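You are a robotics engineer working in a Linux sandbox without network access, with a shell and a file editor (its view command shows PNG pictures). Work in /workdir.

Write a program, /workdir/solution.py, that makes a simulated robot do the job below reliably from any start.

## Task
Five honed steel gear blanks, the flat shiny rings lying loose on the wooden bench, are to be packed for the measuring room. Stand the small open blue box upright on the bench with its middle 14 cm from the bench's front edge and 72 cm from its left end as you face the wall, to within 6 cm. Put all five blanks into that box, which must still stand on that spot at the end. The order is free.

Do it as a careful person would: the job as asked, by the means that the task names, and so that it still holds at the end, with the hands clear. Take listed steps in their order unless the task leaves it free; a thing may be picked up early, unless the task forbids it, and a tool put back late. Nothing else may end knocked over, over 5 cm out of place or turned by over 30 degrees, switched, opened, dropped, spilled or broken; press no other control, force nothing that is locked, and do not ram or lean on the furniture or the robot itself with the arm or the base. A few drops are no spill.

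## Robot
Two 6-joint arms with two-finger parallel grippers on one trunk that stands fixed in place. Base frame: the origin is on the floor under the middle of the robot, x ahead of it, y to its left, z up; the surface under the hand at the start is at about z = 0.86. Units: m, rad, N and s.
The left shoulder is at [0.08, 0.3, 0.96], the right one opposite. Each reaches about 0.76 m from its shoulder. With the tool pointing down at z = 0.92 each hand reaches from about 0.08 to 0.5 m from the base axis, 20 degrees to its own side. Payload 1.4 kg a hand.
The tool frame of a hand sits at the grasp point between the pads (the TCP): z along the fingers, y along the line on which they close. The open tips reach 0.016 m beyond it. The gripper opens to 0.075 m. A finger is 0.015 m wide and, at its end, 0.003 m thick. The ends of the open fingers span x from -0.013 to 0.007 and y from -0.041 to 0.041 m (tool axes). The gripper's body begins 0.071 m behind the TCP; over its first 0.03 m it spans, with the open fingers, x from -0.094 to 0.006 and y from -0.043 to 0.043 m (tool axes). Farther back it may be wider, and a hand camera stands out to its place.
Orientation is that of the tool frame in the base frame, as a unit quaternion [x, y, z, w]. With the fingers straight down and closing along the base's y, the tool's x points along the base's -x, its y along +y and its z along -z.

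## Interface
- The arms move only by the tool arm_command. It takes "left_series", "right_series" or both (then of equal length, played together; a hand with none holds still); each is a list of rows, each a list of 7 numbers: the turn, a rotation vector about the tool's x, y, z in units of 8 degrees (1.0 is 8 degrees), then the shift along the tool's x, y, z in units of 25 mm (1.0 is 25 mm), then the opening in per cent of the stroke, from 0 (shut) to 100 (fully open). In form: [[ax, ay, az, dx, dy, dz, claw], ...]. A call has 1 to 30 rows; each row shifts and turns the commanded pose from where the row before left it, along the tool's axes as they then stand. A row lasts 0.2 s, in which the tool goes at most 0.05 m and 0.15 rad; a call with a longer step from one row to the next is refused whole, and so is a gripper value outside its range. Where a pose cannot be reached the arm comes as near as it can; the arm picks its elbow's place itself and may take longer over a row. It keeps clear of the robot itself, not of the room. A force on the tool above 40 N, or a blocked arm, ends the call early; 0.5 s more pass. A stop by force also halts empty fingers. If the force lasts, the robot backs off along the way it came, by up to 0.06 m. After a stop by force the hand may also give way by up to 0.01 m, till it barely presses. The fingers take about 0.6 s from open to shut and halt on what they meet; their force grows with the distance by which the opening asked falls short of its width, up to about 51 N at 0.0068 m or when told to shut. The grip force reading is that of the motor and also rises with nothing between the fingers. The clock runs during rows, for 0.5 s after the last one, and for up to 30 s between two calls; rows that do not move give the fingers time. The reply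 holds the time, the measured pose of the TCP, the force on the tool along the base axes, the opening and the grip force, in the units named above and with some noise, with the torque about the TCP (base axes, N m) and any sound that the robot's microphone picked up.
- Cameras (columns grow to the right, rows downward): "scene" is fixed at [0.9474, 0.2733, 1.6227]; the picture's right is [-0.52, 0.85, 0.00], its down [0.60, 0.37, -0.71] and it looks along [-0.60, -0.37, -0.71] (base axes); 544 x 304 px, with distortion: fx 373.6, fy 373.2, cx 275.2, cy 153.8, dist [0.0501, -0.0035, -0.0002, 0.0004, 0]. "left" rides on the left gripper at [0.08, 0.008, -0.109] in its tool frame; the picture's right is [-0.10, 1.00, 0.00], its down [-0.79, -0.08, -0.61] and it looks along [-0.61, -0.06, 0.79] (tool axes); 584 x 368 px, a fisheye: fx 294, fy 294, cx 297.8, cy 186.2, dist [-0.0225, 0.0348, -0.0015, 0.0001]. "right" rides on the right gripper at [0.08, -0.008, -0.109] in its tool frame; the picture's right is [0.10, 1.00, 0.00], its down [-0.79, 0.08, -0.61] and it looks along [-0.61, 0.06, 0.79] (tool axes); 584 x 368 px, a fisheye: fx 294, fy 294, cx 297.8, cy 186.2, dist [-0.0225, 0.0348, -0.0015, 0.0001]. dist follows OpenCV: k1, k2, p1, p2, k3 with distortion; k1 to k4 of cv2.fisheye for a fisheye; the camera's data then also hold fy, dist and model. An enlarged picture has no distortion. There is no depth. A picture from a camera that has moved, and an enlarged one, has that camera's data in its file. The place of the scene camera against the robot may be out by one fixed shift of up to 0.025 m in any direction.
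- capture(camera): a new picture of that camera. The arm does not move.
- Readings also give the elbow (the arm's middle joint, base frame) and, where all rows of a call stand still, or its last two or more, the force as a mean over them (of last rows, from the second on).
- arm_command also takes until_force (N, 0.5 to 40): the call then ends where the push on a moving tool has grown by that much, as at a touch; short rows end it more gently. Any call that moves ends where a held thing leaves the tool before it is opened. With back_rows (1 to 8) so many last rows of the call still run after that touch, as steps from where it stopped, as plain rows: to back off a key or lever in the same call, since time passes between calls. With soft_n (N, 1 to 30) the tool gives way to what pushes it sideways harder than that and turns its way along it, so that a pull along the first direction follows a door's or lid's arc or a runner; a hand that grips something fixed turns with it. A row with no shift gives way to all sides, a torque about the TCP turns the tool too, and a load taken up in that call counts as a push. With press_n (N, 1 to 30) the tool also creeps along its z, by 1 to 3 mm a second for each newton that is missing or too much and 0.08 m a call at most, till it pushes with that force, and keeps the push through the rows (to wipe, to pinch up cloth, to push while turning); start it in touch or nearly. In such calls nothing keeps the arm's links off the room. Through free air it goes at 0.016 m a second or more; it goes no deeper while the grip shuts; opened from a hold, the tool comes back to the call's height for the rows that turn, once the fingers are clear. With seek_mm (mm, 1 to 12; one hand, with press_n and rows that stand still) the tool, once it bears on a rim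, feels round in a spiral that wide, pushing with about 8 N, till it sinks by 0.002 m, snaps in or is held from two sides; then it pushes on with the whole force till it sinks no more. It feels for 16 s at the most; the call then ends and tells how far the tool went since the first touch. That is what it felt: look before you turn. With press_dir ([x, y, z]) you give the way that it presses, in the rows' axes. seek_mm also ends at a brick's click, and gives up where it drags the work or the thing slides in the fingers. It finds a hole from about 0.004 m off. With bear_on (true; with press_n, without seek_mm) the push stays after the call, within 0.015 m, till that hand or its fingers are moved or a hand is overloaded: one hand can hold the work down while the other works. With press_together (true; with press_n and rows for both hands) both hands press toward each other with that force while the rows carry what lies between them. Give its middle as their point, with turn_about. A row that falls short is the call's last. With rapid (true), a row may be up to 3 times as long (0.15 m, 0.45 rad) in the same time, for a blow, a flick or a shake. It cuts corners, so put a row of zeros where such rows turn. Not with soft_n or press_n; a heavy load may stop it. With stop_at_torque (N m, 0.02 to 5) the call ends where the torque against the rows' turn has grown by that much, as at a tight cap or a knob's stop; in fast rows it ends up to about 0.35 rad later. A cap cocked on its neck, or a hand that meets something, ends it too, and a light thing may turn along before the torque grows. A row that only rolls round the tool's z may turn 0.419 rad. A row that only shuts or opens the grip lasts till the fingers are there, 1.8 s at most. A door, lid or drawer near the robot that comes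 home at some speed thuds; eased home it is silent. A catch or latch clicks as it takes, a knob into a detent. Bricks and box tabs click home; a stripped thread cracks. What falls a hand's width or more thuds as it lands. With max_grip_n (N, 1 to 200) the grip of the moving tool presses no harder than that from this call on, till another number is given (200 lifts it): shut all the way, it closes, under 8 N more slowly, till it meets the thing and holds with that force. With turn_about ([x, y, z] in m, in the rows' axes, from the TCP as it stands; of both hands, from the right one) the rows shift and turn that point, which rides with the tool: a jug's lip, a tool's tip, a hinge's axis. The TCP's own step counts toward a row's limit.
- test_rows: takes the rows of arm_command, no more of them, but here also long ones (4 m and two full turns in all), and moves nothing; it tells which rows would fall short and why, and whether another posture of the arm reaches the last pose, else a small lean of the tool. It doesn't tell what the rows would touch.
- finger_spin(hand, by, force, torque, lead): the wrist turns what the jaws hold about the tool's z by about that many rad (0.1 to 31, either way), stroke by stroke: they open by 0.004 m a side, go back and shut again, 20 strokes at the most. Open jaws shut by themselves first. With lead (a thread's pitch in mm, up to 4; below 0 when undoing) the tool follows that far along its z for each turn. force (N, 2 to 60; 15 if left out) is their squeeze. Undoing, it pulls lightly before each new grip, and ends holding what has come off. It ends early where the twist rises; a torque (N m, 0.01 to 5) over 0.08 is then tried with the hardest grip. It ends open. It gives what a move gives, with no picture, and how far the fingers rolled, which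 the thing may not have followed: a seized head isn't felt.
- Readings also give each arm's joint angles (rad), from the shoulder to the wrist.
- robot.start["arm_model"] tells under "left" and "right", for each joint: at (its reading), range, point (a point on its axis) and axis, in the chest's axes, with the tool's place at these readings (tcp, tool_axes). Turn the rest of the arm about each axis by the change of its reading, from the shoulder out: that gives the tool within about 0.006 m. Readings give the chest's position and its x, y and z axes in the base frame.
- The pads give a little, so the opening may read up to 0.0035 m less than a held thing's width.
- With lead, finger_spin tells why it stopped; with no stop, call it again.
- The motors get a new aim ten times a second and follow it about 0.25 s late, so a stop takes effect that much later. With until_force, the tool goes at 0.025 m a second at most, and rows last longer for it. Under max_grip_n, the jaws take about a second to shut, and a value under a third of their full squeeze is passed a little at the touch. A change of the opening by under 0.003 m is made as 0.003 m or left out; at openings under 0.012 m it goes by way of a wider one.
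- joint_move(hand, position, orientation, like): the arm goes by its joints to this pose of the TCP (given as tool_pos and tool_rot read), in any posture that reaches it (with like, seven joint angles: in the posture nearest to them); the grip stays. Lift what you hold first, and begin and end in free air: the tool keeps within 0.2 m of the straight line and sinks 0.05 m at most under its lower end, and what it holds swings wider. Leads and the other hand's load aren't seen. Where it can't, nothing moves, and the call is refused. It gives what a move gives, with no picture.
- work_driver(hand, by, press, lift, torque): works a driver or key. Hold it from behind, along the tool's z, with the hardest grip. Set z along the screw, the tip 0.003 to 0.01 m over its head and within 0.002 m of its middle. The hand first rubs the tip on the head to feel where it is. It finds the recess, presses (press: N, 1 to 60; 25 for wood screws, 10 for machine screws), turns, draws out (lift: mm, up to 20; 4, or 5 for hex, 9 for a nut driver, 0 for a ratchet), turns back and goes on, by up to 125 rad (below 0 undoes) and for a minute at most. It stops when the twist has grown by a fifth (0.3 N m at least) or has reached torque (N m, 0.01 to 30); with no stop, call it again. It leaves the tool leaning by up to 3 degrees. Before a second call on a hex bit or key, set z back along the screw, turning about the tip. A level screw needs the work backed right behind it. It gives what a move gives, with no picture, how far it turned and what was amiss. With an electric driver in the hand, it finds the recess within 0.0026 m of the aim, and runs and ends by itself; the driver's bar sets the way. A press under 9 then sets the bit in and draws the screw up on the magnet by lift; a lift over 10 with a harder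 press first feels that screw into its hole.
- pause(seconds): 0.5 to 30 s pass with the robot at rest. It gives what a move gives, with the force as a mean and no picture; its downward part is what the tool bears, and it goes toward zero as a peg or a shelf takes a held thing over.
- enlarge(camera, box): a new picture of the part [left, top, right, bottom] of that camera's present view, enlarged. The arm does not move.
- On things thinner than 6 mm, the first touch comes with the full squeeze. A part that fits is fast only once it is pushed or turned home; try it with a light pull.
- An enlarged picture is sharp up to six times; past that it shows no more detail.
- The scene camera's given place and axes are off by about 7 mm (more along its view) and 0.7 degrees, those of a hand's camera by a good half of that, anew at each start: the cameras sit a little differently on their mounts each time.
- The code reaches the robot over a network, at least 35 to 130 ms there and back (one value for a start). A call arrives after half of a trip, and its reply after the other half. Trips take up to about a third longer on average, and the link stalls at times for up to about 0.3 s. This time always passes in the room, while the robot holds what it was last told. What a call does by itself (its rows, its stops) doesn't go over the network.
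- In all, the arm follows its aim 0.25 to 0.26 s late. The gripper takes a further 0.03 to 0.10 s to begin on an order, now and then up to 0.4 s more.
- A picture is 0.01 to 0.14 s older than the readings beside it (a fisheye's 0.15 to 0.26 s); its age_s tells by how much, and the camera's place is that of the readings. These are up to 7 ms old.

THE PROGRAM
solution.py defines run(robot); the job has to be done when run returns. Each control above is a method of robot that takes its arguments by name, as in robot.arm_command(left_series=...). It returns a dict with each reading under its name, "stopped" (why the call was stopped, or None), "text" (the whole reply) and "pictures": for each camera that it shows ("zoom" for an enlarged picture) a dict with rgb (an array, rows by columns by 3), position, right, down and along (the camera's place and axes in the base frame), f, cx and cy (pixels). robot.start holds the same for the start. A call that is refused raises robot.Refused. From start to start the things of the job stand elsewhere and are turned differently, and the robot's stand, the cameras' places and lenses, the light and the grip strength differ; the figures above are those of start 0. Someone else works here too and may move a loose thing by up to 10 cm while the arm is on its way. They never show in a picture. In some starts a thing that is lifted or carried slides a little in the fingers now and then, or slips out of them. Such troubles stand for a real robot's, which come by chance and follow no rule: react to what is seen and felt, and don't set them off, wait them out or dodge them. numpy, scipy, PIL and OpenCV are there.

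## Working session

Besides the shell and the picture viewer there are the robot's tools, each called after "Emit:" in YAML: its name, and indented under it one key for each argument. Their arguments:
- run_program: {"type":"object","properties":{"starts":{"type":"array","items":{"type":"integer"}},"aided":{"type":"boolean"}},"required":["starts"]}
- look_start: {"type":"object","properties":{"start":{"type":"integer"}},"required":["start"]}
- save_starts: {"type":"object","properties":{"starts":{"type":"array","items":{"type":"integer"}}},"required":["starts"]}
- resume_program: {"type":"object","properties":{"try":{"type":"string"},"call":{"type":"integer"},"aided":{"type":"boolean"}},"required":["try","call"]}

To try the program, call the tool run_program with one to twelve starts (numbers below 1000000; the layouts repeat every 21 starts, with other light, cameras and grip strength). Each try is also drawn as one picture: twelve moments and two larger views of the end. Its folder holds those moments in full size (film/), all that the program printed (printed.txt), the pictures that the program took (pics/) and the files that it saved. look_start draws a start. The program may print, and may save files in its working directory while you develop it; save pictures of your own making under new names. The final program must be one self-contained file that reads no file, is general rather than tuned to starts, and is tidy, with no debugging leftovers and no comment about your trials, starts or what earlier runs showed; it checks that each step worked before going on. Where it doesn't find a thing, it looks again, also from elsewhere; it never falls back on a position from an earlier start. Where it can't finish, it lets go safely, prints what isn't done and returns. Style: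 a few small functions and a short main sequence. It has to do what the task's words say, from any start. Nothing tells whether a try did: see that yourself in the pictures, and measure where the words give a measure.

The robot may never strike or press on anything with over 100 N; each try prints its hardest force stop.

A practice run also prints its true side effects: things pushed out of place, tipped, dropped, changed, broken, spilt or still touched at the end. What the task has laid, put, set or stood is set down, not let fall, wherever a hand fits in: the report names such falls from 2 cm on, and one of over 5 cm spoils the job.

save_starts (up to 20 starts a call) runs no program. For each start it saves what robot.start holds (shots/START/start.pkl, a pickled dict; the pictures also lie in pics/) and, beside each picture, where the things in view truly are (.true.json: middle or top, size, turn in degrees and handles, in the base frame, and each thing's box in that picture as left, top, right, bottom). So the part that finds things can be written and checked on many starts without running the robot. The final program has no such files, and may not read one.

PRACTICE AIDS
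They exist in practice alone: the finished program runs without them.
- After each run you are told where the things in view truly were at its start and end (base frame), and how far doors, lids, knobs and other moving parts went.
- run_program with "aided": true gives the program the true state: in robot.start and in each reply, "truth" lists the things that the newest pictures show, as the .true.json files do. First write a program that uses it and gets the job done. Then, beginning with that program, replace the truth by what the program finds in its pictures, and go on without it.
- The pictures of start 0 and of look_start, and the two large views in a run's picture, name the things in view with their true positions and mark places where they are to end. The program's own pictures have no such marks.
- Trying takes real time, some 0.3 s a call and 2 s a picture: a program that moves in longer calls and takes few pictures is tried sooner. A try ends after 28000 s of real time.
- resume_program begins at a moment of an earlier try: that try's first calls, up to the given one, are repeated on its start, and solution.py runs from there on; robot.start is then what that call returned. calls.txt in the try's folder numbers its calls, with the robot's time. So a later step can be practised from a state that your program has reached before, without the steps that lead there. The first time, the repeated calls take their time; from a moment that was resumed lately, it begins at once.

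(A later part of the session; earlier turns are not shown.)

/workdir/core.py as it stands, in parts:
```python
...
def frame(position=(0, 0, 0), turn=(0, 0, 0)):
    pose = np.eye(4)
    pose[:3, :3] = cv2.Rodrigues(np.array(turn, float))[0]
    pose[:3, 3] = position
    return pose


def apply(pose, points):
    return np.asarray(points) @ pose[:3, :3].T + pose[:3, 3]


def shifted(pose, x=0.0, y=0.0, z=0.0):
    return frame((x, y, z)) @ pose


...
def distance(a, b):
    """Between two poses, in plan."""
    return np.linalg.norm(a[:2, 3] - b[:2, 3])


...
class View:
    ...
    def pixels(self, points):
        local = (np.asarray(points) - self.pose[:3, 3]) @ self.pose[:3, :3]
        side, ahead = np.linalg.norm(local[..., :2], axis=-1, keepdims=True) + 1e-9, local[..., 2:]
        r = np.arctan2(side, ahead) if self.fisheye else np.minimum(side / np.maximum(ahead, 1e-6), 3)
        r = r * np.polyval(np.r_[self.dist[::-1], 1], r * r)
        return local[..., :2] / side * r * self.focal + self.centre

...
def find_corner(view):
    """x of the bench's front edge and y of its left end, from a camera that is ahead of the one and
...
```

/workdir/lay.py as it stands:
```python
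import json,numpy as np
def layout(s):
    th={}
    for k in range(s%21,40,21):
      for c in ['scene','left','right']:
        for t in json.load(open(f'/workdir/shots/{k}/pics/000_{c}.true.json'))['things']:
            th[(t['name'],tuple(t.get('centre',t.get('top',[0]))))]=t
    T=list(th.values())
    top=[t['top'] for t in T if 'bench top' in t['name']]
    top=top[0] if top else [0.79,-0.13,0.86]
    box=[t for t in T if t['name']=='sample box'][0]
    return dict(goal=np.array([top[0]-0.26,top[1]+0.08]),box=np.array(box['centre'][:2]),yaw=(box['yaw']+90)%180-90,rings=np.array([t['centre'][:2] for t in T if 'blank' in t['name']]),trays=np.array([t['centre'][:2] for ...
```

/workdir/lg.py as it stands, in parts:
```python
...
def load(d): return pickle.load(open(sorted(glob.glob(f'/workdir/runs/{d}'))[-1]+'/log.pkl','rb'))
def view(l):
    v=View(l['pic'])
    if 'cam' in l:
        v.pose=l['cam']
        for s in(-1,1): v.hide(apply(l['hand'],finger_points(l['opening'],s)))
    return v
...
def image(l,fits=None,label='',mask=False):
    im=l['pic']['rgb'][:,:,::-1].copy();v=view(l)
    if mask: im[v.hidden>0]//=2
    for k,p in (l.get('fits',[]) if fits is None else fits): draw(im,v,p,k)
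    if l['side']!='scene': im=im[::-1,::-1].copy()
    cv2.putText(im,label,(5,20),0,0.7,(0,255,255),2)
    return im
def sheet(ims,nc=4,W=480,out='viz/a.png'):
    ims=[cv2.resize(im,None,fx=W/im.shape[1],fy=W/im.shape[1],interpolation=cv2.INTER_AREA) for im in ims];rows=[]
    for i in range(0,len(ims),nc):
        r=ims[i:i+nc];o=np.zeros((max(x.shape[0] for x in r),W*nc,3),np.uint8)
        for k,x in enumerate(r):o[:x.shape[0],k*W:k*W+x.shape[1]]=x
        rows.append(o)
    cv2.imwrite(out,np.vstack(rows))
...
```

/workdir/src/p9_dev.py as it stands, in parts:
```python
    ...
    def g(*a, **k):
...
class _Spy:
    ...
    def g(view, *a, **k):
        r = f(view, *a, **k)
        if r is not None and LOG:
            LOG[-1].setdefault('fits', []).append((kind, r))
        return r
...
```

```bash
cd /workdir; cat > an6.py <<'E'
import re,glob,sys,numpy as np
from lay import layout
for r in sorted(glob.glob('runs/'+sys.argv[1]+'*')):
    L=layout(int(r.split('start')[1])); side=None; seen={}
    for l in open(r+'/trace.txt'):
        m=re.search(r'move (left|right)',l)
        if m: side=m[1]
        m=re.search(r'level_by \[(\S+) (\S+) (\S+) .*lean \[(.*)\] rise (\S+)',l)
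        if m and float(m[3])>0.866 and float(m[3])<0.885:
            p=np.array([float(m[1]),float(m[2])]); d=np.linalg.norm(L['rings']-p,axis=1); k=d.argmin()
            if d[k]<0.03: seen[side,k]='%s(%.2f,%.2f) e%s lean[%s] rise%.0f'%(side[0],*L['rings'][k],((p-L['rings'][k])*1000).round().astype(int).tolist(),' '.join(m[4].split()),float(m[5])*1000)
    print(r); [print('    ',v) for k,v in sorted(seen.items())]
E
python an6.py 010
```

```text
runs/010_start13
     l(0.59,0.26) e[2, 2] lean[-0.1 2.7 0.] rise-4
     l(0.55,0.11) e[1, -4] lean[-0.6 2.5 0.3] rise-3
     r(0.44,-0.20) e[1, 4] lean[0.7 3.7 1.] rise-4
     r(0.59,-0.23) e[3, 1] lean[0.4 4.3 1.1] rise-6
runs/010_start14
     l(0.44,0.30) e[1, 0] lean[-1.2 4.1 0.8] rise-4
     l(0.61,0.35) e[4, 2] lean[-1.2 4.2 0.6] rise-5
     l(0.57,0.21) e[2, 0] lean[-1.9 3.2 1.2] rise-6
     r(0.48,-0.17) e[4, -2] lean[1.8 -3.3 -2.1] rise14
     r(0.60,-0.21) e[5, -3] lean[2. -3.1 -2.6] rise14
runs/010_start16
     l(0.38,0.21) e[3, 1] lean[-0.1 -0.7 0.1] rise6
     l(0.56,0.22) e[3, 1] lean[-0.1 -0.4 0.1] rise6
     r(0.47,-0.28) e[0, 0] lean[1.5 -0.5 -1.9] rise6
     r(0.66,-0.24) e[4, 1] lean[1.8 -0.9 -2.6] rise4
     r(0.50,0.07) e[4, -1] lean[2. -0.4 -2.4] rise1
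runs/010_start2
     l(0.38,0.27) e[1, -1] lean[-0.4 3.3 0.2] rise-1
     l(0.51,0.28) e[3, 2] lean[-0.6 3.3 0.1] rise-2
     l(0.44,0.13) e[1, -3] lean[-2.2 2.3 0.8] rise-1
     r(0.51,-0.18) e[3, 1] lean[1.4 2.7 -1.] rise1
runs/010_start7
     r(0.42,-0.16) e[1, -3] lean[1.9 -1.9 -5.7] rise9
     r(0.59,-0.23) e[2, -3] lean[2.2 -1.6 -5.8] rise8
runs/010_start8
     l(0.37,0.21) e[18, -8] lean[2. -0.1 -0.9] rise6
     l(0.51,0.23) e[8, -5] lean[1.9 -0.3 -1.2] rise5
     r(0.38,-0.25) e[2, 1] lean[3.1 -2. -1.6] rise8
     r(0.50,-0.32) e[5, 0] lean[3.7 -1.8 -1.8] rise8
     r(0.40,0.07) e[4, -9] lean[1. -1.7 -1.2] rise4
```

```bash
cd /workdir; cat > an7.py <<'E'
from lg import *
from lay import layout
ims=[]
for r in sorted(glob.glob('runs/'+sys.argv[1]+'*')):
    L=load(r[5:]); g=layout(int(r.split('start')[1]))['goal']; true=np.array([g[0]-.14,g[1]+.72])
    lv=[l for l in L if l['side']=='left' and l['tag']=='sight_held']
    for l in L:
        if l['tag']=='find_spot':
            v=view(l); a=np.array(find_corner(v),float)-true
            b=None
            if lv:
                k=lv[0]; hand=l['reading']@inv(k['reading'])@k['hand']
                v.pose=hand@inv(l['hand'])@v.pose; b=(np.array(find_corner(v),float)-true)*1000
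            print(r[5:],'tcp',l['hand'][:3,3],'true',true,'err',(a*1000).round(),'levelled',b if b is None else b.round())
            if '14' in r[9:] or '7' in r[9:]:
                im=l['pic']['rgb'][:,:,::-1].copy()
                pts=np.r_[[(true[0],true[1]-t,.86) for t in np.arange(0,.4,.01)],[(true[0]+t,true[1],.86) for t in np.arange(0,.4,.01)]]
                for p in v.pixels(pts): cv2.circle(im,tuple(p.astype(int)),1,(0,255,0),-1)
                ims.append(im[::-1,::-1].copy())
sheet(ims,2,584)
E
python an7.py 010
```

```text
010_start13 tcp [0.3194 0.4601 1.0184] true [0.39 0.67] err [ 8. 13.] levelled [-7.  2.]
010_start13 tcp [0.3982 0.5628 1.0216] true [0.39 0.67] err [ 4. 12.] levelled [-8.  6.]
010_start14 tcp [0.3192 0.4585 1.018 ] true [0.39 0.77] err [17. 27.] levelled [-5. 10.]
010_start14 tcp [0.4091 0.6792 1.0209] true [0.39 0.77] err [23. 45.] levelled [ 5. 42.]
010_start16 tcp [0.3213 0.4602 1.0209] true [0.34 0.62] err [ -2. -11.] levelled [ 5. -5.]
010_start2 tcp [0.3206 0.4586 1.02  ] true [0.34 0.72] err [ 9. 21.] levelled [-3. 28.]
010_start2 tcp [0.3483 0.6229 1.021 ] true [0.34 0.72] err [ 5. 21.] levelled [-7. 26.]
010_start7 tcp [0.3189 0.46   1.0197] true [0.39 0.72] err [ 6. 45.] levelled None
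010_start7 tcp [0.3977 0.6452 1.0199] true [0.39 0.72] err [ 1. 33.] levelled None
010_start8 tcp [0.32   0.4593 1.0179] true [0.34 0.62] err [-10.  -1.] levelled [-2. -6.]
```

View /workdir/viz/a.png

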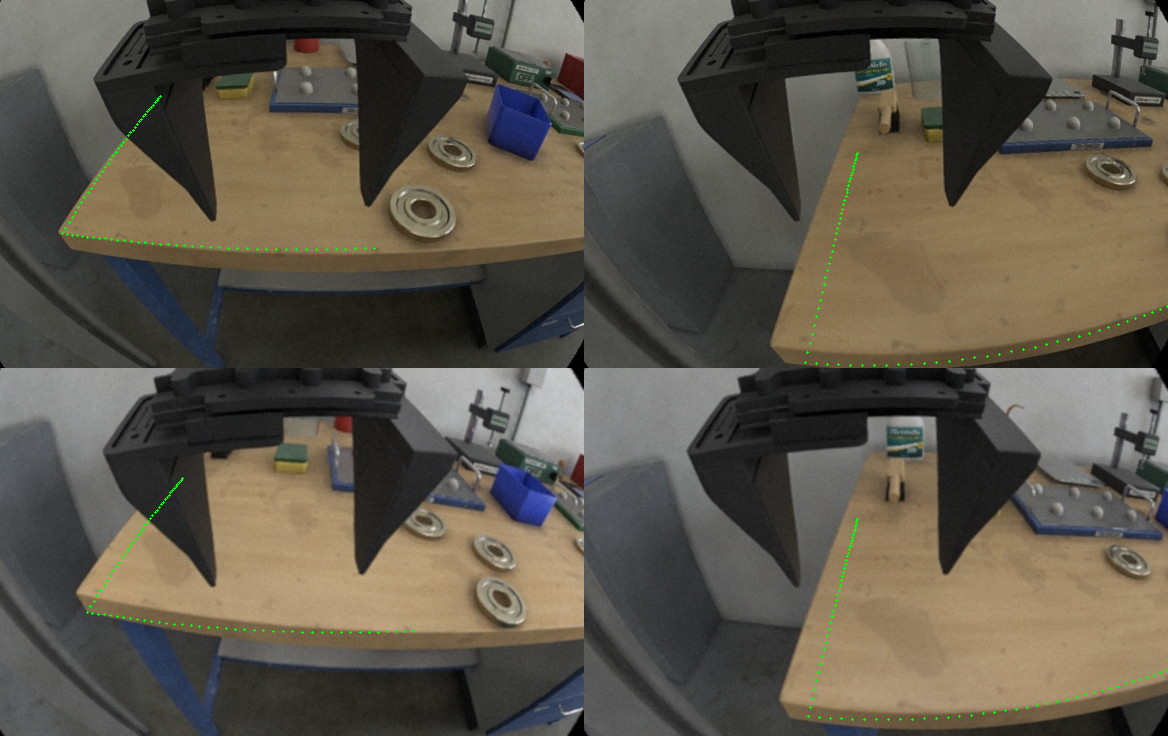

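```bash
cd /workdir; cat > an7.py <<'E'
from lg import *
from lay import layout
def bear(p,s): return np.arctan2(p[1,3]-0.3*s,p[0,3]-0.06)
def normal_err(l,s):
    # lean vector in the bearing frame that levels the fitted thing
    kind,f=min(l['fits'],key=lambda f:distance(f[1],l['hand']))
    raw=l['reading']@inv(l['hand'])@f
    w=np.cross(raw[:3,2],(0,0,1)); fixed=frame(l['reading'][:3,3],w)@frame(-l['reading'][:3,3])@raw
    return apply(frame(turn=(0,0,-bear(l['reading'],s))),w),(0.872 if kind=='blank' else 0.86)-fixed[2,3]
for r in sorted(glob.glob('runs/'+sys.argv[1]+'*')):
    L=load(r[5:]); g=layout(int(r.split('start')[1]))['goal']; true=np.array([g[0]-.14,g[1]+.72])
    print(r)
    for side,s in(('left',1),('right',-1)):
        for tag in('sight_blank','sight_box'):
            o=[]
            for l in L:
                if l['side']==side and l['tag']==tag and l.get('fits') and (tag=='sight_blank' or not .015<l['opening']<.029):
                    w,z=normal_err(l,s); o.append('b%.0f:%.1f,%.1f,%.0f'%(np.degrees(bear(l['reading'],s)),*np.degrees(w[:2]),z*1000))
            print('  ',side[0],tag[6:],' '.join(o[:9]))
    lv=[l for l in L if l['side']=='left' and l['tag']=='sight_blank' and l.get('fits')]
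    for l in L:
        if l['tag']=='find_spot' and lv:
            v=view(l); a=np.array(find_corner(v),float)-true
            w,z=normal_err(lv[0],1); p=l['reading'][:3,3]
            fix=shifted(frame(p,apply(frame(turn=(0,0,bear(l['reading'],1))),w))@frame(-p),z=z)
            v.pose=fix@v.pose; b=(np.array(find_corner(v),float)-true)*1000
            print('     err',(a*1000).round(),'levelled',b.round())
E
python an7.py 010
```

```text
runs/010_start13
   l blank b-2:0.7,3.2,-1 b-1:0.1,2.7,-4 b-17:0.7,2.8,-1 b-19:0.3,2.6,-3 b6:0.1,2.4,-2 b5:0.2,2.7,-2 b-6:0.3,2.4,-1 b-6:0.2,2.7,-2
   l box b-12:0.4,1.9,-1 b-12:0.2,2.3,-0 b-4:-0.4,2.0,-2 b-13:0.2,2.2,-1 b-12:0.6,2.8,1 b-4:-0.3,2.0,-2 b-13:0.1,2.2,-0 b-13:0.5,2.6,0 b-4:-0.4,2.1,-3
   r blank b10:0.1,4.1,-1 b11:0.1,3.7,-4 b3:-0.7,4.5,-5 b4:0.3,4.3,-6 b0:-0.2,4.3,-1 b1:0.6,4.3,-5 b1:0.5,4.3,-4
   r box b24:0.2,2.4,-10 b23:-0.1,2.8,-9 b27:1.3,4.7,-11 b29:0.5,2.7,-9 b29:0.6,3.0,-8 b28:0.8,3.0,-8
     err [ 8. 13.] levelled [-5. -1.]
     err [ 4. 12.] levelled [-6.  4.]
runs/010_start14
   l blank b5:1.7,4.1,-2 b4:1.7,3.9,-4 b-5:2.8,2.7,-5 b-7:2.0,3.3,-5 b9:1.8,5.8,-15 b8:1.8,4.3,-5 b8:1.7,4.0,-5
   l box b-25:2.4,7.1,-34 b-25:2.4,5.5,-26 b-24:2.2,2.7,-6 b-24:1.5,2.7,-7 b-25:1.7,3.0,-6
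   r blank b12:-3.4,-2.5,15 b13:-3.1,-3.0,14 b8:-3.0,-2.1,14 b7:-3.3,-3.0,14
   r box b36:-4.0,-2.3,8 b40:-4.1,-4.1,14 b41:-4.4,-4.1,13
     err [17. 27.] levelled [-3. -0.]
     err [23. 45.] levelled [ 9. 31.]
runs/010_start16
   l blank b-12:0.1,-0.8,7 b-12:0.1,-0.7,6 b-7:0.2,-0.2,7 b-6:0.1,-0.4,6
   l box 
   r blank b5:-2.0,-0.6,6 b6:-2.2,-0.3,6 b38:-2.9,0.9,3 b37:-2.9,0.5,1 b1:-2.8,-1.5,6 b3:-3.0,0.5,-4 b3:-2.9,-0.9,5 b3:-2.7,-1.2,6 b3:-2.8,-1.6,11
   r box b21:-2.9,-0.8,5 b19:-3.1,-0.3,7 b14:-4.8,-2.3,3 b15:-4.4,-1.9,3 b15:-4.7,-1.4,3 b15:-4.4,-1.6,4 b23:-3.0,-2.3,4 b24:-2.7,-1.7,4 b24:-2.8,-1.9,4
     err [ -2. -11.] levelled [ 3. -3.]
runs/010_start2
   l blank b-21:2.5,2.2,-1 b-21:1.9,2.6,-1 b2:0.8,2.7,-1 b1:0.7,3.3,-2 b1:0.7,3.3,-1 b-1:0.5,3.3,-1 b-20:0.7,2.3,-1 b-21:0.7,2.5,-1
   l box b-37:1.0,1.7,-4 b-38:0.9,1.7,-4 b-32:0.9,1.9,-3
   r blank b12:-2.4,2.7,3 b12:-1.5,2.8,1
   r box b24:-0.3,1.4,-4 b24:-0.6,1.4,-4 b20:-0.5,1.2,-7 b20:-0.1,1.4,-7 b24:-0.4,1.4,-5 b24:-0.6,1.4,-5 b20:-0.4,1.5,-7 b37:-1.4,1.5,-4 b37:-1.5,1.4,-3
     err [ 9. 21.] levelled [-4. 21.]
     err [ 5. 21.] levelled [-8. 19.]
runs/010_start7
   l blank 
   l box b-30:-6.9,0.2,-19 b-32:-6.6,-0.1,-18 b-32:-6.6,-0.2,-18 b-32:-6.7,-0.1,-18
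   r blank b19:-4.4,-0.1,11 b17:-4.5,-1.3,9 b6:-5.2,-0.5,14 b4:-4.5,-1.5,7 b5:-4.6,-1.4,8
   r box b20:-4.3,-2.1,8 b18:-4.5,-4.9,30 b15:-4.4,0.4,6 b15:-4.4,-1.6,11 b19:-4.4,-2.4,7 b19:-4.5,-4.8,27 b15:-4.3,1.1,-5 b16:-2.2,-4.9,25 b15:-4.7,0.8,8
runs/010_start8
   l blank b-5:-2.1,-0.7,6 b-6:-2.3,-0.4,6 b-7:-1.8,0.1,8 b-6:-2.2,-0.4,5 b-11:-2.3,-0.0,7 b-12:-2.3,0.1,6 b-14:-2.3,-0.7,6 b-13:-2.1,-0.3,6
   l box b-36:-2.0,-1.4,4 b-35:-2.2,-1.4,4 b-28:-2.2,-1.0,3
   r blank b4:-3.8,-0.8,9 b5:-3.5,-2.0,8 b-7:-4.3,-2.3,9 b-7:-4.0,-2.1,8 b52:-2.9,-1.4,9 b49:-2.0,-1.0,4
   r box b13:-4.5,-1.9,9 b12:-4.9,-4.0,19 b9:-3.3,-0.7,6 b9:-3.2,0.3,8 b26:-4.0,-3.3,7 b27:-3.8,-3.2,7 b25:-3.7,-3.4,6 b25:-4.0,-3.4,7 b24:-3.9,-3.4,7
     err [-10.  -1.] levelled [-1. -3.]
```

```bash
cd /workdir; python - <<'E'
from lg import *
ims=[]
for r in ['010_start2','010_start8','010_start14','010_start16']:
    L=load(r)
    for i in (-3,-2,-1): ims.append(image(L[i],label=r[4:]+' '+L[i]['tag']))
sheet(ims,3,480)
E
```

```text
(no output)
```

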